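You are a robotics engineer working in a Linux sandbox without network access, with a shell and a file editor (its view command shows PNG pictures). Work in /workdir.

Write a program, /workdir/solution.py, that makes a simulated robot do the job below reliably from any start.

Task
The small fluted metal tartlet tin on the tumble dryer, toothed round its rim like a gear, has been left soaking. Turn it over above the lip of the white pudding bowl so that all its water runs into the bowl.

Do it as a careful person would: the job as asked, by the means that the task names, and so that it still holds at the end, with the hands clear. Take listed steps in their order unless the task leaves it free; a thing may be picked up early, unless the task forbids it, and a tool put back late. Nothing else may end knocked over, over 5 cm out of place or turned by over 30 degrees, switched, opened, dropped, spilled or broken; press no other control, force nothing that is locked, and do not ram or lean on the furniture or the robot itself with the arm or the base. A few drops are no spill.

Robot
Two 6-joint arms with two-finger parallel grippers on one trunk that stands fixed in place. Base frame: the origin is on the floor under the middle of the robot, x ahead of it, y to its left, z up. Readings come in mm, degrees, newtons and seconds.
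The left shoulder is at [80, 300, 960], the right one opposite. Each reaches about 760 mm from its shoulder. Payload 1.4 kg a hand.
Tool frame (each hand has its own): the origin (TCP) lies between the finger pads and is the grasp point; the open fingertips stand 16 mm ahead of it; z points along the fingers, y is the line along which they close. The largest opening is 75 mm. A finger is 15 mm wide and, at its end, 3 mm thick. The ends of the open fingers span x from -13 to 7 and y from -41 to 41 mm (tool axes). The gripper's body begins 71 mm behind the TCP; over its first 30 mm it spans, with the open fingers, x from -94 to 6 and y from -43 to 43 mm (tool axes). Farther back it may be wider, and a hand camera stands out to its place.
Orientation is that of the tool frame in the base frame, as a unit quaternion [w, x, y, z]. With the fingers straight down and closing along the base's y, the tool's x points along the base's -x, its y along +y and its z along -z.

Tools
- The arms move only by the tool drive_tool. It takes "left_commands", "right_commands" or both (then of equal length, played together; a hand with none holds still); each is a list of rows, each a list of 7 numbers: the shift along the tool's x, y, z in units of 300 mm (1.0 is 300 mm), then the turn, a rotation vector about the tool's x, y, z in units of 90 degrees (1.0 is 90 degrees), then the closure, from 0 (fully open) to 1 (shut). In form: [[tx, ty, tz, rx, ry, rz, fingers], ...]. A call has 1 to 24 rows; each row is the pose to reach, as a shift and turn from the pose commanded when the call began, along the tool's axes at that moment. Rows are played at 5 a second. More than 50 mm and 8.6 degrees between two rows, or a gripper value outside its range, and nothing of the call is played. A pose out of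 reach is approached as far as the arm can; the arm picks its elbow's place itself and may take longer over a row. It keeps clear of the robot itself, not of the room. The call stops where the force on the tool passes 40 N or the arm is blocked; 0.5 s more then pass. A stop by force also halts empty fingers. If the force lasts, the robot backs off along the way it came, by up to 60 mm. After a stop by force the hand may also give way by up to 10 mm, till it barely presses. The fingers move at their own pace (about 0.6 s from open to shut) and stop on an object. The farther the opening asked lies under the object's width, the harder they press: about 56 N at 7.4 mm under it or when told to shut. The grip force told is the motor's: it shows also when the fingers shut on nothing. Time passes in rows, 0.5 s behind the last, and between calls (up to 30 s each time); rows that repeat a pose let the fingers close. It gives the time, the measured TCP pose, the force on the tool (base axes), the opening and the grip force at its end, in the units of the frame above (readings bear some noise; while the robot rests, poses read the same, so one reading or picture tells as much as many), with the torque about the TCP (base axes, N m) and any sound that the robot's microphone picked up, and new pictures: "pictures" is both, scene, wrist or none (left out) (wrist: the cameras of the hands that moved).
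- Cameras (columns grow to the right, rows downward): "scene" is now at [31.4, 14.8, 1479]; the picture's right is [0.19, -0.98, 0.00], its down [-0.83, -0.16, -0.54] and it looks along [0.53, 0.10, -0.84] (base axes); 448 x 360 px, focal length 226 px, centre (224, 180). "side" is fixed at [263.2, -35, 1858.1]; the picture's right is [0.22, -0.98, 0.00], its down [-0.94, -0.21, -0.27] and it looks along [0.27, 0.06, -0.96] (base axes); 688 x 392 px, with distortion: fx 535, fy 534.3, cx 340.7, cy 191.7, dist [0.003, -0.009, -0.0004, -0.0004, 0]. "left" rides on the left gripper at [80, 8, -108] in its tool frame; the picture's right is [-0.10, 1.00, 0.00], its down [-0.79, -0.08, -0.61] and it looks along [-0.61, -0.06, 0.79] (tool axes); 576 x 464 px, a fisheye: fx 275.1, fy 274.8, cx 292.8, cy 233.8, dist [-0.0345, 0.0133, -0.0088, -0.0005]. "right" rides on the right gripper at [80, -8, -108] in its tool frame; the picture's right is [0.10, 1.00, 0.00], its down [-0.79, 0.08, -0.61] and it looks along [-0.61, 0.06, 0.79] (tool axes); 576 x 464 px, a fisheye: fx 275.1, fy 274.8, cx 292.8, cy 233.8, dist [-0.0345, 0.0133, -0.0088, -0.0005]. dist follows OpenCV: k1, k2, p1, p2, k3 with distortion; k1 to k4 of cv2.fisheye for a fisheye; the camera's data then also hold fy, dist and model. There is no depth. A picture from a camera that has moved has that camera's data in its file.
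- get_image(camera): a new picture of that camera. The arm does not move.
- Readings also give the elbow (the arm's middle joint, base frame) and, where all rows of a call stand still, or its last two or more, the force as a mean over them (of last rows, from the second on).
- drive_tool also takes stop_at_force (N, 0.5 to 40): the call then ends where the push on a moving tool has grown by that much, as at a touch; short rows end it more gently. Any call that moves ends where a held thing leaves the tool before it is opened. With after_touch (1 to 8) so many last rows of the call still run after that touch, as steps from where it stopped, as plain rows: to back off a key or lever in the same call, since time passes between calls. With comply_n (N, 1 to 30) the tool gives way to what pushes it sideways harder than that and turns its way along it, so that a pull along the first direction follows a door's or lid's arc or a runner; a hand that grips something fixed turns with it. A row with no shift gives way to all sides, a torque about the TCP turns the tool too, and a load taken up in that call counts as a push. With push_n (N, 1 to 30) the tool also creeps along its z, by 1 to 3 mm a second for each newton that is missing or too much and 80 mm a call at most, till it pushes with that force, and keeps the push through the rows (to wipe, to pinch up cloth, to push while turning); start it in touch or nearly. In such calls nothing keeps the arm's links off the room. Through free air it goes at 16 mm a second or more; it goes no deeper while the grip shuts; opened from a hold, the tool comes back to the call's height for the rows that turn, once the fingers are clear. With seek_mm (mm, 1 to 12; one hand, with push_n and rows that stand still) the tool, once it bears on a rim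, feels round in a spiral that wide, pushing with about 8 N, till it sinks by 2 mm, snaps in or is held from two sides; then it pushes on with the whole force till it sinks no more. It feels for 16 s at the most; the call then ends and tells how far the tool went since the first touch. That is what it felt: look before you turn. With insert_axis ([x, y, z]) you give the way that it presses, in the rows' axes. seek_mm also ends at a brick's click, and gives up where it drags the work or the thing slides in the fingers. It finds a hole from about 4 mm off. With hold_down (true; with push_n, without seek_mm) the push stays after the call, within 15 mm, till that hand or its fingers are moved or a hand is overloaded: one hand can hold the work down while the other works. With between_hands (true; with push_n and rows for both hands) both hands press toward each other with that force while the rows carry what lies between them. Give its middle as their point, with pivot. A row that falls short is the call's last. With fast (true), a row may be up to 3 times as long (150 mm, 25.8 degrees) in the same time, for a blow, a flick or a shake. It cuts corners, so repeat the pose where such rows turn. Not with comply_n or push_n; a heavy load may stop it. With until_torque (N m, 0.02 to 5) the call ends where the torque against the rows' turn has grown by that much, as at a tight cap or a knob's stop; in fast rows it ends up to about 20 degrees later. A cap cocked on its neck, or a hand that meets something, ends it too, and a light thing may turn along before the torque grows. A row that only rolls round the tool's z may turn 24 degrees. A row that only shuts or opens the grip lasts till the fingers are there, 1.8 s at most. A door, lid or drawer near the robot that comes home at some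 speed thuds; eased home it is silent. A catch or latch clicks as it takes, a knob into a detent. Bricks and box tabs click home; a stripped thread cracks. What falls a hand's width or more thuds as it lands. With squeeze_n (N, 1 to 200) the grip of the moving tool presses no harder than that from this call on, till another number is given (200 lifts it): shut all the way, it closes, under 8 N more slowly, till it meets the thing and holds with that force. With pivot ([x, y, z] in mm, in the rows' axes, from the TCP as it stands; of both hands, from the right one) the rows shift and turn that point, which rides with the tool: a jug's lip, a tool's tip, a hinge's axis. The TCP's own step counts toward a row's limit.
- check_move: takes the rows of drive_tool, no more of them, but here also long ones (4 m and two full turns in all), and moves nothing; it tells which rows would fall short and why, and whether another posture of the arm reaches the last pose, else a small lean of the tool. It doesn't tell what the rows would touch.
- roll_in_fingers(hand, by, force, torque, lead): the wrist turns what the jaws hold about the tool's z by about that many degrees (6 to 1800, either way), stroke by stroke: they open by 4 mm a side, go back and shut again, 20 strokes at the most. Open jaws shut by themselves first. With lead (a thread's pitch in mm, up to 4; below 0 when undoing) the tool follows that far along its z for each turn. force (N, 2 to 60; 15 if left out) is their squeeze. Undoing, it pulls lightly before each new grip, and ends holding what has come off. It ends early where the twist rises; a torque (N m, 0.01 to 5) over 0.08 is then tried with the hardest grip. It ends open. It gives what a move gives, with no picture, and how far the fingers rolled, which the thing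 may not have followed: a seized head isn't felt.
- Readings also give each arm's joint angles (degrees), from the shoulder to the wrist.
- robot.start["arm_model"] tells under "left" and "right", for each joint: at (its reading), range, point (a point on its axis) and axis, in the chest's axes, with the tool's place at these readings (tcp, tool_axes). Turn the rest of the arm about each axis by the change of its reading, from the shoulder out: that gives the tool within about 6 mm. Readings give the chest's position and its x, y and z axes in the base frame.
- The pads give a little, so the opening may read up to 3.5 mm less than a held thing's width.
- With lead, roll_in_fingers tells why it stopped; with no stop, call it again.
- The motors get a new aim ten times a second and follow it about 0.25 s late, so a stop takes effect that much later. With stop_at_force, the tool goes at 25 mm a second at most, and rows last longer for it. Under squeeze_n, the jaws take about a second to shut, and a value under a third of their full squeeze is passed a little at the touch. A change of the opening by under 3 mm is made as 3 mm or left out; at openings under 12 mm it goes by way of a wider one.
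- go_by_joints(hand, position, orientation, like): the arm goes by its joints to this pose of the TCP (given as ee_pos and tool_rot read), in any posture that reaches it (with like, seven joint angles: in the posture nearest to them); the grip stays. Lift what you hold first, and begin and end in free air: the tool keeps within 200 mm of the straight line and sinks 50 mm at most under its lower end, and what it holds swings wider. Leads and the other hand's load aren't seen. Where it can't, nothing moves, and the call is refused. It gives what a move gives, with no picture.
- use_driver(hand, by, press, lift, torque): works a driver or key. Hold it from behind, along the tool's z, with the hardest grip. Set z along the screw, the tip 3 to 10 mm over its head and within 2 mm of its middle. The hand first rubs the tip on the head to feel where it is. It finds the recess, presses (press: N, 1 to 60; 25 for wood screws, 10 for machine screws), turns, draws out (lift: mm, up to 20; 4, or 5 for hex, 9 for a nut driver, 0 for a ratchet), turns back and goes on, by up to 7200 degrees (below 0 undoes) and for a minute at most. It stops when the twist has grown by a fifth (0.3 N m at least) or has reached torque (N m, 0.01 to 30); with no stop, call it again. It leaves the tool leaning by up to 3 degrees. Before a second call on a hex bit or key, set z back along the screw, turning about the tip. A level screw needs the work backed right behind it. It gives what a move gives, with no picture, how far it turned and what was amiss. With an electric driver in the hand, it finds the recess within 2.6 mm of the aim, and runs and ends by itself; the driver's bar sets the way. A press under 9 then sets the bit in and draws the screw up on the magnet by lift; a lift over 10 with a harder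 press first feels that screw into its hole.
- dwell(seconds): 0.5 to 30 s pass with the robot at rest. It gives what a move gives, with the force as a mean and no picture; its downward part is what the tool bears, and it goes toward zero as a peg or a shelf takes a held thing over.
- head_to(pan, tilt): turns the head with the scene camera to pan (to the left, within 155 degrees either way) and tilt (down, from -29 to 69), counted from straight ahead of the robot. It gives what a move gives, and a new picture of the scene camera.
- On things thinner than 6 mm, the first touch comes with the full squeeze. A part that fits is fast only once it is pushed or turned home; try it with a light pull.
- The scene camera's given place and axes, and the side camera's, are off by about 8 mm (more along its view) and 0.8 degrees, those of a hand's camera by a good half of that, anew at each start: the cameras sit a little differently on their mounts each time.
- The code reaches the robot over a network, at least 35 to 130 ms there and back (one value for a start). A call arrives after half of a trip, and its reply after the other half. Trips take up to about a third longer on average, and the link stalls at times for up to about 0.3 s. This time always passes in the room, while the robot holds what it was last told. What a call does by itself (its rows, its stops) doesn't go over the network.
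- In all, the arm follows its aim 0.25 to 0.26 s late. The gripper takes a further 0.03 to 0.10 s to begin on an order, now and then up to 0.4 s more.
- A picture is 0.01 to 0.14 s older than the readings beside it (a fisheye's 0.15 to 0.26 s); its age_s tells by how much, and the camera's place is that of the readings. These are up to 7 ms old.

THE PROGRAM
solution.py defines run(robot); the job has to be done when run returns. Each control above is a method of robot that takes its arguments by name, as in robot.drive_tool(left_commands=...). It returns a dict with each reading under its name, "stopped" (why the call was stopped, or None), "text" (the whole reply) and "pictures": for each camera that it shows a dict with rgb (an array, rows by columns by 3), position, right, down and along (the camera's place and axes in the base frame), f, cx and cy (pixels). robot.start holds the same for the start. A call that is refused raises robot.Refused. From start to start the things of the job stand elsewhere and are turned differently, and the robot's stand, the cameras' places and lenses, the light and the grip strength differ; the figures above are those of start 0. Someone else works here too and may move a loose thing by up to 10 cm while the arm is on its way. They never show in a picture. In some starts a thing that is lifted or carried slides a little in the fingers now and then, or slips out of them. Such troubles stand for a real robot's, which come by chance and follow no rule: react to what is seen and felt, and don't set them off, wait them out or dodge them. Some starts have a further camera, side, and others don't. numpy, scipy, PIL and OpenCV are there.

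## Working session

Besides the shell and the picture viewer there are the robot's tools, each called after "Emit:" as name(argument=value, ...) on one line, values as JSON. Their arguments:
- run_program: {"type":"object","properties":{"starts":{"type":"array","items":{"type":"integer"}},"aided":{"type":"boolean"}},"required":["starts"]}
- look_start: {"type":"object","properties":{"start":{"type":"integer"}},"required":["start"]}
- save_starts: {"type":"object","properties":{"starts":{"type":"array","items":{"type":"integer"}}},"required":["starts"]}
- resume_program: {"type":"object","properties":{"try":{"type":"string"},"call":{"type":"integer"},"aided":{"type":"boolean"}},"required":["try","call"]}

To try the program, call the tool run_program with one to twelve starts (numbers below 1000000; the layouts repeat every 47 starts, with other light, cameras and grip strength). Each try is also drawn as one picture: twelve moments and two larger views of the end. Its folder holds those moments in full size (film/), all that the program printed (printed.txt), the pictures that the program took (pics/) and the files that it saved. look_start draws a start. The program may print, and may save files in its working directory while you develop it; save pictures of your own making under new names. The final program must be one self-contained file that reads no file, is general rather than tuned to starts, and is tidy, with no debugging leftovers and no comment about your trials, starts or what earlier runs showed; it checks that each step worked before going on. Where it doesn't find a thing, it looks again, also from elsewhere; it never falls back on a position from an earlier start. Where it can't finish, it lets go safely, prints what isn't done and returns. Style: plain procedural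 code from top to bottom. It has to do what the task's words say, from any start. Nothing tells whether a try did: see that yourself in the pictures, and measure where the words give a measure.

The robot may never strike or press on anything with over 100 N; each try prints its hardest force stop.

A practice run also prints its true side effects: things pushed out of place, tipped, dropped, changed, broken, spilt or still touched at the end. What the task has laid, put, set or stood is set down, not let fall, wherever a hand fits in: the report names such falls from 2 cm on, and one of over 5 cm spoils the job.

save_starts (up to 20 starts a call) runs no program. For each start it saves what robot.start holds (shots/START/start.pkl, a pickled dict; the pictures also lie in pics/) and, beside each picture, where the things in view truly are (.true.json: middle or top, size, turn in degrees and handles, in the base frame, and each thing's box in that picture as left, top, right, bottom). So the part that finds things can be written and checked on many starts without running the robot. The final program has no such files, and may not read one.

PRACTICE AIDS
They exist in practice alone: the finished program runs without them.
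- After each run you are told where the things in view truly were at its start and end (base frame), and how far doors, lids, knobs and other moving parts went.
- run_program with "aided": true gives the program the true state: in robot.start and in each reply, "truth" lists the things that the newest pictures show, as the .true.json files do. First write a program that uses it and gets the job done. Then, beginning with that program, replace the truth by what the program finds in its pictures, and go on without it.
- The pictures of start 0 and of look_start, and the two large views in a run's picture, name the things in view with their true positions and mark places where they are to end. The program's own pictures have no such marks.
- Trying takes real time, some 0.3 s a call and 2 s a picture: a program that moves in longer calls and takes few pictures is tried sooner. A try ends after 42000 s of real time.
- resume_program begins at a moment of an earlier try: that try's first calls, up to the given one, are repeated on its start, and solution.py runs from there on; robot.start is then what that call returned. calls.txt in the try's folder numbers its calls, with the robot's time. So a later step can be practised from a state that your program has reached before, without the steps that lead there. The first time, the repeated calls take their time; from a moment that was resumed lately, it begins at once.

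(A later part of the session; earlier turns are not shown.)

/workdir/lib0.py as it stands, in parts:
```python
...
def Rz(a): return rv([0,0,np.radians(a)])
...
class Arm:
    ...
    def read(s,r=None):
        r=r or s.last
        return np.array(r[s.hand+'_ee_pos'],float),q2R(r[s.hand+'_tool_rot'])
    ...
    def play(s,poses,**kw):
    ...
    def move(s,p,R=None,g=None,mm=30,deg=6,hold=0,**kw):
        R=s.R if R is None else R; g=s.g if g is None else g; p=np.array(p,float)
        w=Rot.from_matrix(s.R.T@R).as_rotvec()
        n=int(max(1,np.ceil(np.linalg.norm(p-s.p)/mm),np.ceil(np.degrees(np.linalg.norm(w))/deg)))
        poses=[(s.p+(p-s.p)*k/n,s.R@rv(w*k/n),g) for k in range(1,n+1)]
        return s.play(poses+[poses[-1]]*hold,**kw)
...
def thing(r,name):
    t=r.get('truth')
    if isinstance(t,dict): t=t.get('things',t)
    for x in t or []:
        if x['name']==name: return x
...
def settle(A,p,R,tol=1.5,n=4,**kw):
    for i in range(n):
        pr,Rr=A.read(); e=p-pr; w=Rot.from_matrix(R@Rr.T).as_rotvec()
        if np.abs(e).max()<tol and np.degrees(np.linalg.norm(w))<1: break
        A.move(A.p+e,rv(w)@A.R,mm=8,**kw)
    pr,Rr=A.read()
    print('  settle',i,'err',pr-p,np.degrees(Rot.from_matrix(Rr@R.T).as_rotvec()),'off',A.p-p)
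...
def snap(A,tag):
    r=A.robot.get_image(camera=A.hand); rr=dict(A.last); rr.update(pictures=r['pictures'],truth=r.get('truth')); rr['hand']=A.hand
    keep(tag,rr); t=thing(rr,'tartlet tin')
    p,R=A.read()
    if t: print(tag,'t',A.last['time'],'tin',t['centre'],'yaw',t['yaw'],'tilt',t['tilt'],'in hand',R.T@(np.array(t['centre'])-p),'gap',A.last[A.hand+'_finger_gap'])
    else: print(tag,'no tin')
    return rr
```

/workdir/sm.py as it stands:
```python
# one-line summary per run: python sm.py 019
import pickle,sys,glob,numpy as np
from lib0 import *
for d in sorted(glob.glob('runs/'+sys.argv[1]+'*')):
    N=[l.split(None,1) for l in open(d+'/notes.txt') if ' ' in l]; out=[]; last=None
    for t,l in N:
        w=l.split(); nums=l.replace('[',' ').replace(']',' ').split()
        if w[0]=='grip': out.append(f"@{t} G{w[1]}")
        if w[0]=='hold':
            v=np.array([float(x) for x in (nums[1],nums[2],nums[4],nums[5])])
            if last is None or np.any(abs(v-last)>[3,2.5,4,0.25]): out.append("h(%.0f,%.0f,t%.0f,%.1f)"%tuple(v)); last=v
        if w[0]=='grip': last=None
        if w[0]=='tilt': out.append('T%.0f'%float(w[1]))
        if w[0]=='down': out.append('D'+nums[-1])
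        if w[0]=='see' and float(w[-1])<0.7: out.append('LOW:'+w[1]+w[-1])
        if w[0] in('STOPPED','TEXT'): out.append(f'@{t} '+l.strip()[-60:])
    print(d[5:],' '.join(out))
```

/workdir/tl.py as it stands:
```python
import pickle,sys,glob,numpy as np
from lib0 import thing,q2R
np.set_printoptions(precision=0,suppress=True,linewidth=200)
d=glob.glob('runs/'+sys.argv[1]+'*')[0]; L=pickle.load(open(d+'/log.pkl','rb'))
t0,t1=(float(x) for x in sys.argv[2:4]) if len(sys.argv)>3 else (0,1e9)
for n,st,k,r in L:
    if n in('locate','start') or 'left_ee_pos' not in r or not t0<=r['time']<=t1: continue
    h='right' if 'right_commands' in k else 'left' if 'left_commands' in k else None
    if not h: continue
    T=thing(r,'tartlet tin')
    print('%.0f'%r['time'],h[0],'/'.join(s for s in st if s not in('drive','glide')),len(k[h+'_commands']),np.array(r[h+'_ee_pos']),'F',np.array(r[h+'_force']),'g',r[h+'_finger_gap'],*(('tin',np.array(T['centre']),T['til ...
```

Emit:
run_program(starts=[103,108,114,115,116,117,118,119], aided=true)

```text
start 103: the program ran to its end; ended at 223 s after 158 calls; force stops 0; side effects: none; picture: runs/019_start103/film.png
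truly, at the start (base frame, mm): tartlet tin middle [715.0, 84.0, 863.0], turned 160.0 degrees; pudding bowl middle [784.0, -85.0, 880.0], turned -70.0 degrees; tumble dryer start button middle [344.0, -285.0, 760.0], slid to -0.0 (shut 0.0, open 2.0); washing machine start button middle [364.0, 345.0, 760.0], slid to -0.0 (shut 0.0, open 2.0); tumble dryer power button middle [344.0, -180.0, 760.0], slid to -0.0 (shut 0.0, open 2.0); tumble dryer water tank middle [418.0, 158.0, 768.0], slid to 0.0 (shut 0.0, open 200.0); washing machine power button middle [364.0, 450.0, 760.0], slid to -0.0 (shut 0.0, open 2.0); sock middle [619.0, 448.0, 855.0], its own corners (two of the hem, then the upper outer ends) [[476.0, 577.0, 859.0], [553.0, 386.0, 852.0], [800.0, 363.0, 853.0], [799.0, 443.0, 855.0]], the middle of its top edge [571.0, 468.0, 852.0], 100% lying open; tumble dryer program dial middle [336.0, -25.0, 776.0], turned to -0.0 degrees (shut 0.0, open 315.0); washing machine program dial middle [356.0, 605.0, 776.0], turned to -0.0 degrees (shut 0.0, open 315.0)
truly, at the end (base frame, mm): tartlet tin middle [418.0, -45.0, 863.0], turned 136.0 degrees; pudding bowl middle [784.0, -85.0, 880.0], turned -70.0 degrees; sock middle [619.0, 448.0, 855.0], its own corners (two of the hem, then the upper outer ends) [[476.0, 577.0, 859.0], [553.0, 386.0, 852.0], [800.0, 363.0, 853.0], [799.0, 443.0, 855.0]], the middle of its top edge [571.0, 468.0, 852.0], 100% lying open; tumble dryer start button middle [344.0, -285.0, 760.0], slid to -0.0 (shut 0.0, open 2.0); washing machine program dial middle [356.0, 605.0, 776.0], turned to -0.0 degrees (shut 0.0, open 315.0); tumble dryer power button middle [344.0, -180.0, 760.0], slid to -0.0 (shut 0.0, open 2.0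); tumble dryer water tank middle [418.0, 158.0, 768.0], slid to 0.0 (shut 0.0, open 200.0); sock middle [619.0, 718.0, 855.0], its own corners (two of the hem, then the upper outer ends) [[476.0, 847.0, 859.0], [553.0, 656.0, 852.0], [800.0, 633.0, 853.0], [799.0, 713.0, 855.0]], the middle of its top edge [571.0, 738.0, 852.0], 100% lying open
truly, parts that move: tumble dryer start button slides from 0 (shut) to 2 (open) mm: -0 at the start, -0 to -0 on the way, -0 at the end; washing machine start button slides from 0 (shut) to 2 (open) mm: -0 at the start, -0 to -0 on the way, -0 at the end; tumble dryer power button slides from 0 (shut) to 2 (open) mm: -0 at the start, -0 to -0 on the way, -0 at the end; tumble dryer water tank slides from 0 (shut) to 200 (open) mm: 0 at the start, 0 to 0 on the way, 0 at the end; washing machine power button slides from 0 (shut) to 2 (open) mm: -0 at the start, -0 to -0 on the way, -0 at the end; tumble dryer program dial turns from 0 (shut) to 315 (open) degrees: -0 at the start, -0 to -0 on the way, -0 at the end; washing machine program dial turns from 0 (shut) to 315 (open) degrees: -0 at the start, -0 to -0 on the way, -0 at the end; tumble dryer door turns from 0 (shut) to 130 (open) degrees: 0 at the start, 0 to 0 on the way, 0 at the end
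Done.

start 108: the program ran to its end; ended at 118 s after 80 calls; force stops 0; side effects: none; picture: runs/019_start108/film.png
truly, at the start (base frame, mm): tartlet tin middle [608.0, 48.0, 863.0], turned 20.0 degrees; pudding bowl middle [600.0, -255.0, 880.0], turned 40.0 degrees; washing machine start button middle [414.0, 295.0, 760.0], slid to -0.0 (shut 0.0, open 2.0); tumble dryer start button middle [394.0, -335.0, 760.0], slid to -0.0 (shut 0.0, open 2.0); tumble dryer power button middle [394.0, -230.0, 760.0], slid to -0.0 (shut 0.0, open 2.0); washing machine power button middle [414.0, 400.0, 760.0], slid to -0.0 (shut 0.0, open 2.0); tumble dryer water tank middle [468.0, 108.0, 768.0], slid to 0.0 (shut 0.0, open 200.0); tumble dryer program dial middle [386.0, -75.0, 776.0], turned to -0.0 degrees (shut 0.0, open 315.0); washing machine program dial middle [406.0, 555.0, 776.0], turned to -0.0 degrees (shut 0.0, open 315.0); sock middle [669.0, 398.0, 855.0], its own corners (two of the hem, then the upper outer ends) [[526.0, 527.0, 859.0], [603.0, 336.0, 852.0], [850.0, 313.0, 853.0], [849.0, 393.0, 855.0]], the middle of its top edge [621.0, 418.0, 852.0], 100% lying open; egg cup middle [720.0, 139.0, 877.0], turned -180.0 degrees
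truly, at the end (base frame, mm): tartlet tin middle [609.0, 49.0, 863.0], turned 31.0 degrees; pudding bowl middle [600.0, -255.0, 880.0], turned 40.0 degrees; tumble dryer start button middle [394.0, -335.0, 760.0], slid to -0.0 (shut 0.0, open 2.0); washing machine power button middle [414.0, 400.0, 760.0], slid to -0.0 (shut 0.0, open 2.0); washing machine start button middle [414.0, 295.0, 760.0], slid to -0.0 (shut 0.0, open 2.0); washing machine program dial middle [406.0, 555.0, 776.0], turned to -0.0 degrees (shut 0.0, open 315.0); tumble dryer power button middle [394.0, -230.0, 760.0], slid to -0.0 (shut 0.0, open 2.0); sock middle [669.0, 398.0, 855.0], its own corners (two of the hem, then the upper outer ends) [[526.0, 527.0, 859.0], [603.0, 336.0, 852.0], [850.0, 313.0, 853.0], [849.0, 393.0, 855.0]], the middle of its top edge [621.0, 418.0, 852.0], 100% lying open; tumble dryer water tank middle [468.0, 108.0, 768.0], slid to 0.0 (shut 0.0, open 200.0); tumble dryer program dial middle [386.0, -75.0, 776.0], turned to -0.0 degrees (shut 0.0, open 315.0); sock middle [669.0, 668.0, 855.0], its own corners (two of the hem, then the upper outer ends) [[526.0, 797.0, 859.0], [603.0, 606.0, 852.0], [850.0, 583.0, 853.0], [849.0, 663.0, 855.0]], the middle of its top edge [621.0, 688.0, 852.0], 100% lying open
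truly, parts that move: washing machine start button slides from 0 (shut) to 2 (open) mm: -0 at the start, -0 to -0 on the way, -0 at the end; tumble dryer start button slides from 0 (shut) to 2 (open) mm: -0 at the start, -0 to -0 on the way, -0 at the end; tumble dryer power button slides from 0 (shut) to 2 (open) mm: -0 at the start, -0 to -0 on the way, -0 at the end; washing machine power button slides from 0 (shut) to 2 (open) mm: -0 at the start, -0 to -0 on the way, -0 at the end; tumble dryer water tank slides from 0 (shut) to 200 (open) mm: 0 at the start, 0 to 0 on the way, 0 at the end; tumble dryer program dial turns from 0 (shut) to 315 (open) degrees: -0 at the start, -0 to -0 on the way, -0 at the end; washing machine program dial turns from 0 (shut) to 315 (open) degrees: -0 at the start, -0 to -0 on the way, -0 at the end
Done.

start 114: the program ran to its end; ended at 204 s after 137 calls; force stops 0; side effects: spilled 24 ml or g; something was spilt; picture: runs/019_start114/film.png
truly, at the start (base frame, mm): tartlet tin middle [443.0, 184.0, 863.0], turned 44.0 degrees; pudding bowl middle [560.0, -268.0, 880.0], turned 96.0 degrees; washing machine start button middle [414.0, 295.0, 760.0], slid to -0.0 (shut 0.0, open 2.0); tumble dryer start button middle [394.0, -335.0, 760.0], slid to -0.0 (shut 0.0, open 2.0); tumble dryer power button middle [394.0, -230.0, 760.0], slid to -0.0 (shut 0.0, open 2.0); washing machine power button middle [414.0, 400.0, 760.0], slid to -0.0 (shut 0.0, open 2.0); tumble dryer water tank middle [468.0, 108.0, 768.0], slid to 0.0 (shut 0.0, open 200.0); tumble dryer program dial middle [386.0, -75.0, 776.0], turned to -0.0 degrees (shut 0.0, open 315.0); washing machine program dial middle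 [406.0, 555.0, 776.0], turned to -0.0 degrees (shut 0.0, open 315.0); sock middle [669.0, 398.0, 855.0], its own corners (two of the hem, then the upper outer ends) [[526.0, 527.0, 859.0], [603.0, 336.0, 852.0], [850.0, 313.0, 853.0], [849.0, 393.0, 855.0]], the middle of its top edge [621.0, 418.0, 852.0], 100% lying open; egg cup middle [673.0, 100.0, 877.0], turned -180.0 degrees
truly, at the end (base frame, mm): tartlet tin middle [471.0, 192.0, 863.0], turned 150.0 degrees; pudding bowl middle [560.0, -268.0, 880.0], turned 96.0 degrees; washing machine power button middle [414.0, 400.0, 760.0], slid to -0.0 (shut 0.0, open 2.0); tumble dryer start button middle [394.0, -335.0, 760.0], slid to -0.0 (shut 0.0, open 2.0); washing machine start button middle [414.0, 295.0, 760.0], slid to -0.0 (shut 0.0, open 2.0); washing machine program dial middle [406.0, 555.0, 776.0], turned to -0.0 degrees (shut 0.0, open 315.0); tumble dryer power button middle [394.0, -230.0, 760.0], slid to -0.0 (shut 0.0, open 2.0); sock middle [669.0, 398.0, 855.0], its own corners (two of the hem, then the upper outer ends) [[526.0, 527.0, 859.0], [603.0, 336.0, 852.0], [850.0, 313.0, 853.0], [849.0, 393.0, 855.0]], the middle of its top edge [621.0, 418.0, 852.0], 100% lying open; tumble dryer water tank middle [468.0, 108.0, 768.0], slid to 0.0 (shut 0.0, open 200.0); tumble dryer program dial middle [386.0, -75.0, 776.0], turned to -0.0 degrees (shut 0.0, open 315.0); sock middle [669.0, 668.0, 855.0], its own corners (two of the hem, then the upper outer ends) [[526.0, 797.0, 859.0], [603.0, 606.0, 852.0], [850.0, 583.0, 853.0], [849.0, 663.0, 855.0]], the middle of its top edge [621.0, 688.0, 852.0], 100% lying open; egg cup middle [673.0, 100.0, 877.0], turned -180.0 degrees
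truly, parts that move: washing machine start button slides from 0 (shut) to 2 (open) mm: -0 at the start, -0 to -0 on the way, -0 at the end; tumble dryer start button slides from 0 (shut) to 2 (open) mm: -0 at the start, -0 to -0 on the way, -0 at the end; tumble dryer power button slides from 0 (shut) to 2 (open) mm: -0 at the start, -0 to -0 on the way, -0 at the end; washing machine power button slides from 0 (shut) to 2 (open) mm: -0 at the start, -0 to -0 on the way, -0 at the end; tumble dryer water tank slides from 0 (shut) to 200 (open) mm: 0 at the start, 0 to 0 on the way, 0 at the end; tumble dryer program dial turns from 0 (shut) to 315 (open) degrees: -0 at the start, -0 to -0 on the way, -0 at the end; washing machine program dial turns from 0 (shut) to 315 (open) degrees: -0 at the start, -0 to -0 on the way, -0 at the end
Trouble: the tin slipped out of the fingers
Done.

start 115: the program ran to its end; ended at 75 s after 56 calls; force stops 0; side effects: spilled 25 ml or g; something was spilt; picture: runs/019_start115/film.png
truly, at the start (base frame, mm): tartlet tin middle [626.0, 222.0, 863.0], turned 92.0 degrees; pudding bowl middle [497.0, -30.0, 880.0], turned 20.0 degrees; tumble dryer start button middle [394.0, -285.0, 760.0], slid to -0.0 (shut 0.0, open 2.0); washing machine start button middle [414.0, 345.0, 760.0], slid to -0.0 (shut 0.0, open 2.0); tumble dryer power button middle [394.0, -180.0, 760.0], slid to -0.0 (shut 0.0, open 2.0); washing machine power button middle [414.0, 450.0, 760.0], slid to -0.0 (shut 0.0, open 2.0); tumble dryer water tank middle [468.0, 158.0, 768.0], slid to 0.0 (shut 0.0, open 200.0); tumble dryer program dial middle [386.0, -25.0, 776.0], turned to -0.0 degrees (shut 0.0, open 315.0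); sock middle [669.0, 448.0, 855.0], its own corners (two of the hem, then the upper outer ends) [[526.0, 577.0, 859.0], [603.0, 386.0, 852.0], [850.0, 363.0, 853.0], [849.0, 443.0, 855.0]], the middle of its top edge [621.0, 468.0, 852.0], 100% lying open; washing machine program dial middle [406.0, 605.0, 776.0], turned to -0.0 degrees (shut 0.0, open 315.0); egg cup middle [720.0, 254.0, 877.0], turned -180.0 degrees
truly, at the end (base frame, mm): tartlet tin middle [684.0, 330.0, 863.0], turned -85.0 degrees; pudding bowl middle [497.0, -30.0, 880.0], turned 20.0 degrees; washing machine start button middle [414.0, 345.0, 760.0], slid to -0.0 (shut 0.0, open 2.0); tumble dryer start button middle [394.0, -285.0, 760.0], slid to -0.0 (shut 0.0, open 2.0); sock middle [669.0, 448.0, 855.0], its own corners (two of the hem, then the upper outer ends) [[526.0, 577.0, 859.0], [603.0, 386.0, 852.0], [850.0, 363.0, 853.0], [849.0, 444.0, 854.0]], the middle of its top edge [621.0, 468.0, 852.0], 100% lying open; washing machine program dial middle [406.0, 605.0, 776.0], turned to -0.0 degrees (shut 0.0, open 315.0); tumble dryer power button middle [394.0, -180.0, 760.0], slid to -0.0 (shut 0.0, open 2.0); tumble dryer water tank middle [468.0, 158.0, 768.0], slid to 0.0 (shut 0.0, open 200.0); egg cup middle [720.0, 254.0, 877.0], turned -180.0 degrees
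truly, parts that move: tumble dryer start button slides from 0 (shut) to 2 (open) mm: -0 at the start, -0 to -0 on the way, -0 at the end; washing machine start button slides from 0 (shut) to 2 (open) mm: -0 at the start, -0 to -0 on the way, -0 at the end; tumble dryer power button slides from 0 (shut) to 2 (open) mm: -0 at the start, -0 to -0 on the way, -0 at the end; washing machine power button slides from 0 (shut) to 2 (open) mm: -0 at the start, -0 to -0 on the way, -0 at the end; tumble dryer water tank slides from 0 (shut) to 200 (open) mm: 0 at the start, 0 to 0 on the way, 0 at the end; tumble dryer program dial turns from 0 (shut) to 315 (open) degrees: -0 at the start, -0 to -0 on the way, -0 at the end; washing machine program dial turns from 0 (shut) to 315 (open) degrees: -0 at the start, -0 to -0 on the way, -0 at the end
Trouble: the tin slipped out of the fingers
Not done

start 116: the program ran to its end; ended at 218 s after 179 calls; force stops 0; side effects: none; picture: runs/019_start116/film.png
truly, at the start (base frame, mm): tartlet tin middle [538.0, 78.0, 863.0], turned 56.0 degrees; pudding bowl middle [656.0, -70.0, 880.0], turned -176.0 degrees; tumble dryer start button middle [444.0, -285.0, 760.0], slid to -0.0 (shut 0.0, open 2.0); washing machine start button middle [464.0, 345.0, 760.0], slid to -0.0 (shut 0.0, open 2.0); tumble dryer power button middle [444.0, -180.0, 760.0], slid to -0.0 (shut 0.0, open 2.0); washing machine power button middle [464.0, 450.0, 760.0], slid to -0.0 (shut 0.0, open 2.0); tumble dryer water tank middle [518.0, 158.0, 768.0], slid to 0.0 (shut 0.0, open 200.0); tumble dryer program dial middle [436.0, -25.0, 776.0], turned to -0.0 degrees (shut 0.0, open 315.0); washing machine program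 dial middle [456.0, 605.0, 776.0], turned to -0.0 degrees (shut 0.0, open 315.0); sock middle [719.0, 448.0, 855.0], its own corners (two of the hem, then the upper outer ends) [[576.0, 577.0, 859.0], [653.0, 386.0, 852.0], [900.0, 363.0, 853.0], [899.0, 443.0, 855.0]], the middle of its top edge [671.0, 468.0, 852.0], 100% lying open; egg cup middle [770.0, 249.0, 877.0], turned -180.0 degrees
truly, at the end (base frame, mm): tartlet tin middle [538.0, 85.0, 863.0], turned 36.0 degrees; pudding bowl middle [656.0, -70.0, 880.0], turned -176.0 degrees; washing machine power button middle [464.0, 450.0, 760.0], slid to -0.0 (shut 0.0, open 2.0); washing machine start button middle [464.0, 345.0, 760.0], slid to -0.0 (shut 0.0, open 2.0); tumble dryer start button middle [444.0, -285.0, 760.0], slid to -0.0 (shut 0.0, open 2.0); washing machine program dial middle [456.0, 605.0, 776.0], turned to -0.0 degrees (shut 0.0, open 315.0); tumble dryer power button middle [444.0, -180.0, 760.0], slid to -0.0 (shut 0.0, open 2.0); sock middle [719.0, 448.0, 855.0], its own corners (two of the hem, then the upper outer ends) [[576.0, 577.0, 859.0], [653.0, 386.0, 852.0], [900.0, 363.0, 853.0], [899.0, 443.0, 855.0]], the middle of its top edge [671.0, 468.0, 852.0], 100% lying open; tumble dryer water tank middle [518.0, 158.0, 768.0], slid to 0.0 (shut 0.0, open 200.0); egg cup middle [770.0, 249.0, 877.0], turned -180.0 degrees
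truly, parts that move: tumble dryer start button slides from 0 (shut) to 2 (open) mm: -0 at the start, -0 to -0 on the way, -0 at the end; washing machine start button slides from 0 (shut) to 2 (open) mm: -0 at the start, -0 to -0 on the way, -0 at the end; tumble dryer power button slides from 0 (shut) to 2 (open) mm: -0 at the start, -0 to -0 on the way, -0 at the end; washing machine power button slides from 0 (shut) to 2 (open) mm: -0 at the start, -0 to -0 on the way, -0 at the end; tumble dryer water tank slides from 0 (shut) to 200 (open) mm: 0 at the start, 0 to 0 on the way, 0 at the end; tumble dryer program dial turns from 0 (shut) to 315 (open) degrees: -0 at the start, -0 to -0 on the way, -0 at the end; washing machine program dial turns from 0 (shut) to 315 (open) degrees: -0 at the start, -0 to -0 on the way, -0 at the end; tumble dryer door turns from 0 (shut) to 130 (open) degrees: 0 at the start, 0 to 0 on the way, 0 at the end
Trouble: the tin has slid to the fingertips
Done.

start 117: the program ran to its end; ended at 184 s after 140 calls; force stops 0; side effects: none; picture: runs/019_start117/film.png
truly, at the start (base frame, mm): tartlet tin middle [679.0, 115.0, 863.0], turned -67.0 degrees; pudding bowl middle [630.0, -110.0, 880.0], turned 85.0 degrees; tumble dryer start button middle [444.0, -335.0, 760.0], slid to -0.0 (shut 0.0, open 2.0); washing machine start button middle [464.0, 295.0, 760.0], slid to -0.0 (shut 0.0, open 2.0); tumble dryer power button middle [444.0, -230.0, 760.0], slid to -0.0 (shut 0.0, open 2.0); washing machine power button middle [464.0, 400.0, 760.0], slid to -0.0 (shut 0.0, open 2.0); tumble dryer program dial middle [436.0, -75.0, 776.0], turned to -0.0 degrees (shut 0.0, open 315.0); tumble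 dryer water tank middle [518.0, 108.0, 768.0], slid to 0.0 (shut 0.0, open 200.0); washing machine program dial middle [456.0, 555.0, 776.0], turned to -0.0 degrees (shut 0.0, open 315.0); sock middle [719.0, 398.0, 855.0], its own corners (two of the hem, then the upper outer ends) [[576.0, 527.0, 859.0], [653.0, 336.0, 852.0], [900.0, 313.0, 853.0], [899.0, 393.0, 855.0]], the middle of its top edge [671.0, 418.0, 852.0], 100% lying open
truly, at the end (base frame, mm): tartlet tin middle [561.0, 109.0, 863.0], turned -79.0 degrees; pudding bowl middle [630.0, -110.0, 880.0], turned 85.0 degrees; tumble dryer start button middle [444.0, -335.0, 760.0], slid to -0.0 (shut 0.0, open 2.0); washing machine program dial middle [456.0, 555.0, 776.0], turned to -0.0 degrees (shut 0.0, open 315.0); tumble dryer power button middle [444.0, -230.0, 760.0], slid to -0.0 (shut 0.0, open 2.0); sock middle [719.0, 398.0, 855.0], its own corners (two of the hem, then the upper outer ends) [[576.0, 527.0, 859.0], [653.0, 336.0, 852.0], [900.0, 313.0, 853.0], [899.0, 393.0, 855.0]], the middle of its top edge [671.0, 418.0, 852.0], 100% lying open; tumble dryer water tank middle [518.0, 108.0, 768.0], slid to 0.0 (shut 0.0, open 200.0); tumble dryer program dial middle [436.0, -75.0, 776.0], turned to -0.0 degrees (shut 0.0, open 315.0)
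truly, parts that move: tumble dryer start button slides from 0 (shut) to 2 (open) mm: -0 at the start, -0 to -0 on the way, -0 at the end; washing machine start button slides from 0 (shut) to 2 (open) mm: -0 at the start, -0 to -0 on the way, -0 at the end; tumble dryer power button slides from 0 (shut) to 2 (open) mm: -0 at the start, -0 to -0 on the way, -0 at the end; washing machine power button slides from 0 (shut) to 2 (open) mm: -0 at the start, -0 to -0 on the way, -0 at the end; tumble dryer program dial turns from 0 (shut) to 315 (open) degrees: -0 at the start, -0 to -0 on the way, -0 at the end; tumble dryer water tank slides from 0 (shut) to 200 (open) mm: 0 at the start, 0 to 0 on the way, 0 at the end; washing machine program dial turns from 0 (shut) to 315 (open) degrees: -0 at the start, -0 to -0 on the way, -0 at the end
Done.

start 118: the program ran to its end; ended at 107 s after 80 calls; force stops 0; side effects: none; picture: runs/019_start118/film.png
truly, at the start (base frame, mm): tartlet tin middle [503.0, 157.0, 863.0], turned -75.0 degrees; pudding bowl middle [629.0, 56.0, 880.0], turned 180.0 degrees; tumble dryer start button middle [394.0, -285.0, 760.0], slid to -0.0 (shut 0.0, open 2.0); washing machine start button middle [414.0, 345.0, 760.0], slid to -0.0 (shut 0.0, open 2.0); tumble dryer power button middle [394.0, -180.0, 760.0], slid to -0.0 (shut 0.0, open 2.0); washing machine power button middle [414.0, 450.0, 760.0], slid to -0.0 (shut 0.0, open 2.0); tumble dryer water tank middle [468.0, 158.0, 768.0], slid to 0.0 (shut 0.0, open 200.0); tumble dryer program dial middle [386.0, -25.0, 776.0], turned to -0.0 degrees (shut 0.0, open 315.0); sock middle [669.0, 448.0, 855.0], its own corners (two of the hem, then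 the upper outer ends) [[526.0, 577.0, 859.0], [603.0, 386.0, 852.0], [850.0, 363.0, 853.0], [849.0, 443.0, 855.0]], the middle of its top edge [621.0, 468.0, 852.0], 100% lying open; washing machine program dial middle [406.0, 605.0, 776.0], turned to -0.0 degrees (shut 0.0, open 315.0); egg cup middle [720.0, 236.0, 877.0], turned -180.0 degrees
truly, at the end (base frame, mm): tartlet tin middle [506.0, 157.0, 863.0], turned -72.0 degrees; pudding bowl middle [629.0, 56.0, 880.0], turned 180.0 degrees; washing machine power button middle [414.0, 450.0, 760.0], slid to -0.0 (shut 0.0, open 2.0); washing machine start button middle [414.0, 345.0, 760.0], slid to -0.0 (shut 0.0, open 2.0); tumble dryer start button middle [394.0, -285.0, 760.0], slid to -0.0 (shut 0.0, open 2.0); sock middle [669.0, 448.0, 855.0], its own corners (two of the hem, then the upper outer ends) [[526.0, 577.0, 859.0], [603.0, 386.0, 852.0], [850.0, 363.0, 853.0], [849.0, 443.0, 855.0]], the middle of its top edge [621.0, 468.0, 852.0], 100% lying open; washing machine program dial middle [406.0, 605.0, 776.0], turned to -0.0 degrees (shut 0.0, open 315.0); tumble dryer power button middle [394.0, -180.0, 760.0], slid to -0.0 (shut 0.0, open 2.0); tumble dryer water tank middle [468.0, 158.0, 768.0], slid to 0.0 (shut 0.0, open 200.0); egg cup middle [720.0, 236.0, 877.0], turned -180.0 degrees
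truly, parts that move: tumble dryer start button slides from 0 (shut) to 2 (open) mm: -0 at the start, -0 to -0 on the way, -0 at the end; washing machine start button slides from 0 (shut) to 2 (open) mm: -0 at the start, -0 to -0 on the way, -0 at the end; tumble dryer power button slides from 0 (shut) to 2 (open) mm: -0 at the start, -0 to -0 on the way, -0 at the end; washing machine power button slides from 0 (shut) to 2 (open) mm: -0 at the start, -0 to -0 on the way, -0 at the end; tumble dryer water tank slides from 0 (shut) to 200 (open) mm: 0 at the start, 0 to 0 on the way, 0 at the end; tumble dryer program dial turns from 0 (shut) to 315 (open) degrees: -0 at the start, -0 to -0 on the way, -0 at the end; washing machine program dial turns from 0 (shut) to 315 (open) degrees: -0 at the start, -0 to -0 on the way, -0 at the end
Done.

start 119: the program ran to its end; ended at 216 s after 157 calls; force stops 0; side effects: none; picture: runs/019_start119/film.png
truly, at the start (base frame, mm): tartlet tin middle [642.0, 158.0, 863.0], turned -111.0 degrees; pudding bowl middle [675.0, -246.0, 880.0], turned 95.0 degrees; washing machine start button middle [414.0, 295.0, 760.0], slid to -0.0 (shut 0.0, open 2.0); tumble dryer start button middle [394.0, -335.0, 760.0], slid to -0.0 (shut 0.0, open 2.0); tumble dryer power button middle [394.0, -230.0, 760.0], slid to -0.0 (shut 0.0, open 2.0); washing machine power button middle [414.0, 400.0, 760.0], slid to -0.0 (shut 0.0, open 2.0); tumble dryer water tank middle [468.0, 108.0, 768.0], slid to 0.0 (shut 0.0, open 200.0); tumble dryer program dial middle [386.0, -75.0, 776.0], turned to -0.0 degrees (shut 0.0, open 315.0); washing machine program dial middle [406.0, 555.0, 776.0], turned to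 -0.0 degrees (shut 0.0, open 315.0); sock middle [669.0, 398.0, 855.0], its own corners (two of the hem, then the upper outer ends) [[526.0, 527.0, 859.0], [603.0, 336.0, 852.0], [850.0, 313.0, 853.0], [849.0, 393.0, 855.0]], the middle of its top edge [621.0, 418.0, 852.0], 100% lying open
truly, at the end (base frame, mm): tartlet tin middle [515.0, 103.0, 863.0], turned -136.0 degrees; pudding bowl middle [675.0, -246.0, 880.0], turned 95.0 degrees; tumble dryer start button middle [394.0, -335.0, 760.0], slid to -0.0 (shut 0.0, open 2.0); washing machine program dial middle [406.0, 555.0, 776.0], turned to -0.0 degrees (shut 0.0, open 315.0); sock middle [669.0, 398.0, 855.0], its own corners (two of the hem, then the upper outer ends) [[526.0, 527.0, 859.0], [603.0, 336.0, 852.0], [850.0, 313.0, 853.0], [849.0, 393.0, 855.0]], the middle of its top edge [621.0, 418.0, 852.0], 100% lying open; tumble dryer power button middle [394.0, -230.0, 760.0], slid to -0.0 (shut 0.0, open 2.0); tumble dryer water tank middle [468.0, 108.0, 768.0], slid to 0.0 (shut 0.0, open 200.0); sock middle [669.0, 668.0, 855.0], its own corners (two of the hem, then the upper outer ends) [[526.0, 797.0, 859.0], [603.0, 606.0, 852.0], [850.0, 583.0, 853.0], [849.0, 663.0, 855.0]], the middle of its top edge [621.0, 688.0, 852.0], 100% lying open; tumble dryer program dial middle [386.0, -75.0, 776.0], turned to -0.0 degrees (shut 0.0, open 315.0)
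truly, parts that move: washing machine start button slides from 0 (shut) to 2 (open) mm: -0 at the start, -0 to -0 on the way, -0 at the end; tumble dryer start button slides from 0 (shut) to 2 (open) mm: -0 at the start, -0 to -0 on the way, -0 at the end; tumble dryer power button slides from 0 (shut) to 2 (open) mm: -0 at the start, -0 to -0 on the way, -0 at the end; washing machine power button slides from 0 (shut) to 2 (open) mm: -0 at the start, -0 to -0 on the way, -0 at the end; tumble dryer water tank slides from 0 (shut) to 200 (open) mm: 0 at the start, 0 to 0 on the way, 0 at the end; tumble dryer program dial turns from 0 (shut) to 315 (open) degrees: -0 at the start, -0 to -0 on the way, -0 at the end; washing machine program dial turns from 0 (shut) to 315 (open) degrees: -0 at the start, -0 to -0 on the way, -0 at the end
Done.
```

```bash
cd /workdir; python sm.py 019; python tl.py 019_start115 26 64 | cut -c1-150 | sed 's/handle_tin\///' | tail -14
```

```text
019_start103 @45 G56.1 h(6,-3,t0,56.1) @82 G55.9 h(2,3,t0,55.9) h(2,-0,t0,56.1) D-0. @136 G55.7 h(2,11,t0,55.7) T134 h(2,11,t2,55.4) D-1.1
019_start108 @30 G55.8 h(7,6,t0,55.8) T126 D-1.1
019_start114 @44 G55.8 h(3,8,t0,55.8) @51 ng left the tool; the commanded pose is now the measured one @82 G62.7 @106 G55.4 h(-7,11,t0,55.4) h(-3,9,t0,55.2) h(-6,11,t0,55.2) T126 D2.4
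019_start115 @28 G62.6 @54 G55.6 h(0,9,t0,55.6) h(-4,8,t1,55.3) @64 ng left the tool; the commanded pose is now the measured one
019_start116 @33 G62.8 @54 G63.5 @79 G57.3 h(2,11,t0,57.3) h(16,11,t0,57.3) h(15,12,t0,56.8) D0.7 @138 G55.2 h(-10,9,t0,55.2) h(2,11,t0,55.2) T122 D1.7
019_start117 @38 G55.6 h(7,8,t0,55.6) D-1.6 @93 G55.9 h(6,6,t0,55.9) T125 D2.4
019_start118 @28 G56.2 h(2,6,t0,56.2) T122 LOW:check_hold0.49 h(4,5,t2,55.3) LOW:check_hold0.49 LOW:check_hold0.69 h(-3,6,t7,55.3) h(3,4,t0,55.3) D-0.4
019_start119 @31 G63.2 @51 G63.2 @72 G62.6 h(2,10,t0,62.6) D0. @127 G55.7 h(9,7,t0,55.7) T118 h(-0,8,t0,55.7) h(12,7,t0,55.7) D-0.9
42 l grip/approach/trim 1 [583. 244. 880.] F [1. 2. 2.] g 74.5 tin [626. 223. 863.] 0 92.0
43 l grip/approach/trim 1 [583. 243. 880.] F [-3.  0. -2.] g 74.5 tin [626. 223. 863.] 0 92.0
44 l grip/approach/trim 1 [583. 243. 880.] F [-3.  0. -0.] g 74.5 tin [626. 223. 863.] 0 92.0
45 l grip/approach/trim 1 [586. 241. 885.] F [ 2.  0. -1.] g 74.5 tin [626. 223. 863.] 0 92.0
47 l grip/approach/trim 6 [624. 228. 887.] F [-7.  1. -0.] g 74.5 tin [626. 223. 863.] 0 92.0
48 l grip/approach/trim 1 [625. 222. 881.] F [-7.  1.  0.] g 74.5 tin [626. 223. 863.] 0 92.0
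49 l grip/approach/trim 1 [626. 222. 880.] F [ 1. -0.  4.] g 74.5 tin [626. 223. 863.] 0 92.0
50 l grip/approach/trim 1 [623. 221. 874.] F [-2.  1.  2.] g 74.5 tin [626. 223. 863.] 0 92.0
51 l grip/approach/trim 1 [623. 222. 874.] F [-4. -0. -0.] g 74.5 tin [626. 223. 863.] 0 92.0
52 l grip/approach/trim 1 [622. 222. 874.] F [-3. -0.  0.] g 74.5 tin [626. 223. 863.] 0 92.0
54 l grip/work_fingers 8 [622. 222. 874.] F [-4. -0.  0.] g 55.6 tin [624. 221. 863.] 0 90.0
57 l rise/trim 6 [618. 223. 886.] F [-2. -1. -4.] g 55.6 tin [619. 222. 874.] 2 90.0
58 l rise/trim 4 [621. 221. 904.] F [ 7.  0. -2.] g 55.6 tin [623. 222. 892.] 0 90.0
61 l reach_bowl/carry/rise/trim 8 [624. 221. 979.] F [-3.  1. -5.] g 55.3 tin [627. 222. 967.] 5 91.0
```

```bash
cd /workdir
mkdir -p old2; cp p*.py dev.py old2/; cat > e8.py <<'EOF'
def run(robot):
    A=Arm(robot,'right'); A.g=0.0
    p0,R0_=A.read(); yaw=np.degrees(np.arctan2(R0_[1,2],R0_[0,2])); c=p0+4*np.array([np.cos(np.radians(yaw)),np.sin(np.radians(yaw)),0])
    A.move(p0+[0,0,60],mm=10)
    pitch=np.degrees(np.arcsin(-R0_[2,2])); R=R0_@Rz(np.degrees(np.arcsin(np.sin(np.radians(24))/np.cos(np.radians(40)))))
    n=R[:,1]*-np.sign(R[2,1]); e=np.array([n[0],n[1],0]); e/=np.linalg.norm(e); d=-np.sin(np.radians(24))*e-np.array([0,0,np.cos(np.radians(24))])
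    P=c+29.5*e+2*d
    A.move(P-45*d,R,0.68,mm=10,deg=4); settle(A,P-45*d,R); snap(A,'above')
    settle(A,P-22*d,R); settle(A,P,R,tol=1.2,n=5); snap(A,'in')
    r=A.play([(A.p,A.R,1.0)]*8,squeeze_n=56,pictures='wrist')
    A.p=A.p+np.array([0,0,12.])
    for i in range(20):
        p,R=A.read(); t=thing(r,'tartlet tin')
        print('%.1f'%r['time'],'%.0f'%p[2],r['right_finger_gap'],r['right_grasp_force'],t and np.array(t['centre'])-p,t and (t['tilt'],t['yaw']))
        r=A.play([(A.p+np.array([-0.5,0,6]),A.R,1.0)],pictures='wrist')
EOF
cat lib0.py e8.py > solution.py
```

```text
(no output)
```

Emit:
resume_program(try="016_start108", call=18, aided=true)

```text
start 108: the program ran to its end; ended at 60 s after 38 calls; force stops 0; side effects: tartlet tin is still touched; picture: runs/020_start108/film.png
truly, at the start (base frame, mm): tartlet tin middle [608.0, 48.0, 863.0], turned 20.0 degrees; pudding bowl middle [600.0, -255.0, 880.0], turned 40.0 degrees; washing machine start button middle [414.0, 295.0, 760.0], slid to -0.0 (shut 0.0, open 2.0); tumble dryer start button middle [394.0, -335.0, 760.0], slid to -0.0 (shut 0.0, open 2.0); tumble dryer power button middle [394.0, -230.0, 760.0], slid to -0.0 (shut 0.0, open 2.0); washing machine power button middle [414.0, 400.0, 760.0], slid to -0.0 (shut 0.0, open 2.0); tumble dryer water tank middle [468.0, 108.0, 768.0], slid to 0.0 (shut 0.0, open 200.0); tumble dryer program dial middle [386.0, -75.0, 776.0], turned to -0.0 degrees (shut 0.0, open 315.0); washing machine program dial middle [406.0, 555.0, 776.0], turned to -0.0 degrees (shut 0.0, open 315.0); sock middle [669.0, 398.0, 855.0], its own corners (two of the hem, then the upper outer ends) [[526.0, 527.0, 859.0], [603.0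, 336.0, 852.0], [850.0, 313.0, 853.0], [849.0, 393.0, 855.0]], the middle of its top edge [621.0, 418.0, 852.0], 100% lying open; egg cup middle [720.0, 139.0, 877.0], turned -180.0 degrees
truly, at the end (base frame, mm): tartlet tin middle [601.0, 41.0, 973.0], turned 8.0 degrees; pudding bowl middle [600.0, -255.0, 880.0], turned 40.0 degrees; egg cup middle [720.0, 139.0, 877.0], turned -180.0 degrees; tumble dryer water tank middle [468.0, 108.0, 768.0], slid to 0.0 (shut 0.0, open 200.0); washing machine power button middle [414.0, 400.0, 760.0], slid to -0.0 (shut 0.0, open 2.0); tumble dryer program dial middle [386.0, -75.0, 776.0], turned to -0.0 degrees (shut 0.0, open 315.0); washing machine start button middle [414.0, 295.0, 760.0], slid to -0.0 (shut 0.0, open 2.0); washing machine program dial middle [406.0, 555.0, 776.0], turned to -0.0 degrees (shut 0.0, open 315.0); sock middle [669.0, 398.0, 855.0], its own corners (two of the hem, then the upper outer ends) [[526.0, 527.0, 859.0], [603.0, 336.0, 852.0], [850.0, 313.0, 853.0], [849.0, 393.0, 855.0]], the middle of its top edge [621.0, 418.0, 852.0], 100% lying open; sock middle [669.0, 668.0, 855.0], its own corners (two of the hem, then the upper outer ends) [[526.0, 797.0, 859.0], [603.0, 606.0, 852.0], [850.0, 583.0, 853.0], [849.0, 663.0, 855.0]], the middle of its top edge [621.0, 688.0, 852.0], 100% lying open
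truly, parts that move: washing machine start button slides from 0 (shut) to 2 (open) mm: -0 at the start, -0 to -0 on the way, -0 at the end; tumble dryer start button slides from 0 (shut) to 2 (open) mm: -0 at the start, -0 to -0 on the way, -0 at the end; tumble dryer power button slides from 0 (shut) to 2 (open) mm: -0 at the start, -0 to -0 on the way, -0 at the end; washing machine power button slides from 0 (shut) to 2 (open) mm: -0 at the start, -0 to -0 on the way, -0 at the end; tumble dryer water tank slides from 0 (shut) to 200 (open) mm: 0 at the start, 0 to 0 on the way, 0 at the end; tumble dryer program dial turns from 0 (shut) to 315 (open) degrees: -0 at the start, -0 to -0 on the way, -0 at the end; washing machine program dial turns from 0 (shut) to 315 (open) degrees: -0 at the start, -0 to -0 on the way, -0 at the end
  settle 3 err [0.6 0.4 1.8] [ 0.2 -0.1 -0. ] off [ 2.1 -1.4 17.6]
above t 32.0 tin [608.0, 48.0, 863.0] yaw 20.0 tilt 0 in hand [50.9 24.8 48.5] gap 24.2
  settle 3 err [ 0.1  0.8 -1.3] [-0.1  0.1  0. ] off [0.4 2.5 1.6]
  settle 4 err [-0.4  0.1 -3. ] [ 0.1  0.3 -0.1] off [-1.1  1.   3.4]
in t 40.7 tin [608.0, 48.0, 863.0] yaw 20.0 tilt 0 in hand [15.5 26.2 14.1] gap 24.2
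43.2 872 1.7 54.2 [-0.9 25.4 -9.3] (0, 8.0)
44.0 873 1.7 53.9 [-1.1 24.7 -9.8] (1, 8.0)
44.9 873 1.7 54.3 [ -1.4  25.1 -10.1] (1, 8.0)
45.7 874 1.7 53.9 [ -1.4  25.1 -10.9] (2, 8.0)
46.5 877 1.7 54.2 [ -1.6  24.9 -10.8] (2, 8.0)
47.3 883 1.7 53.7 [ -1.9  24.4 -10.8] (2, 8.0)
48.1 890 1.7 53.6 [ -2.   24.5 -10.6] (2, 8.0)
48.9 896 1.7 53.9 [ -2.7  25.9 -10.5] (2, 8.0)
49.7 902 1.7 54.0 [ -2.2  25.1 -10.6] (2, 8.0)
50.5 908 1.7 54.6 [ -2.5  25.3 -11.1] (2, 8.0)
51.3 913 1.7 54.2 [ -1.8  25.3 -10.6] (3, 8.0)
52.1 918 1.7 53.6 [ -1.9  25.2 -10.8] (3, 8.0)
53.0 926 1.7 54.0 [ -2.5  25.8 -10.8] (2, 8.0)
53.8 933 1.7 53.7 [ -1.9  25.5 -10.9] (2, 8.0)
54.6 942 1.7 54.1 [ -2.2  24.8 -10.4] (2, 8.0)
55.4 947 1.7 53.8 [ -2.2  25.  -10.2] (2, 8.0)
56.2 952 1.7 54.5 [ -2.6  25.2 -10.3] (2, 8.0)
57.1 961 1.7 54.5 [ -2.1  24.5 -10. ] (2, 8.0)
57.9 968 1.7 53.1 [ -2.5  25.6 -10.1] (2, 8.0)
58.7 978 1.7 54.3 [-2.4 25.5 -9.7] (1, 8.0)
```

```bash
cd /workdir; ls runs/020_start108/pics/*.png | tail -24 | xargs -n1 basename | tr '\n' ' '; cut -c1-60 runs/020_start108/calls.txt | tail -23 | awk '{printf "%s ", $2}'; python - <<'EOF'
import cv2,glob,numpy as np
F=sorted(glob.glob('/workdir/runs/020_start108/pics/*_right.png'))
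F=F[-23:]; S=[F[0],F[1],F[2],F[-1]]
cv2.imwrite('/workdir/v/m.png',np.vstack([np.hstack([cv2.resize(cv2.imread(f)[::-1,::-1][130:400,110:470],None,fx=1.6,fy=1.6,interpolation=cv2.INTER_CUBIC) for f in S[i:i+2]]) for i in (0,2)]))
EOF
```

```text
023_right.png 031_right.png 043_right.png 044_right.png 045_right.png 046_right.png 047_right.png 049_right.png 050_right.png 051_right.png 052_right.png 053_right.png 054_right.png 055_right.png 057_right.png 058_right.png 059_right.png 060_right.png 061_right.png 062_right.png 063_right.png 065_right.png 066_right.png 067_right.png 40.7 40.8 43.2 44.0 44.9 45.7 46.5 47.3 48.1 48.9 49.7 50.5 51.3 52.1 53.0 53.8 54.6 55.4 56.2 57.1 57.9 58.7 59.5 
```

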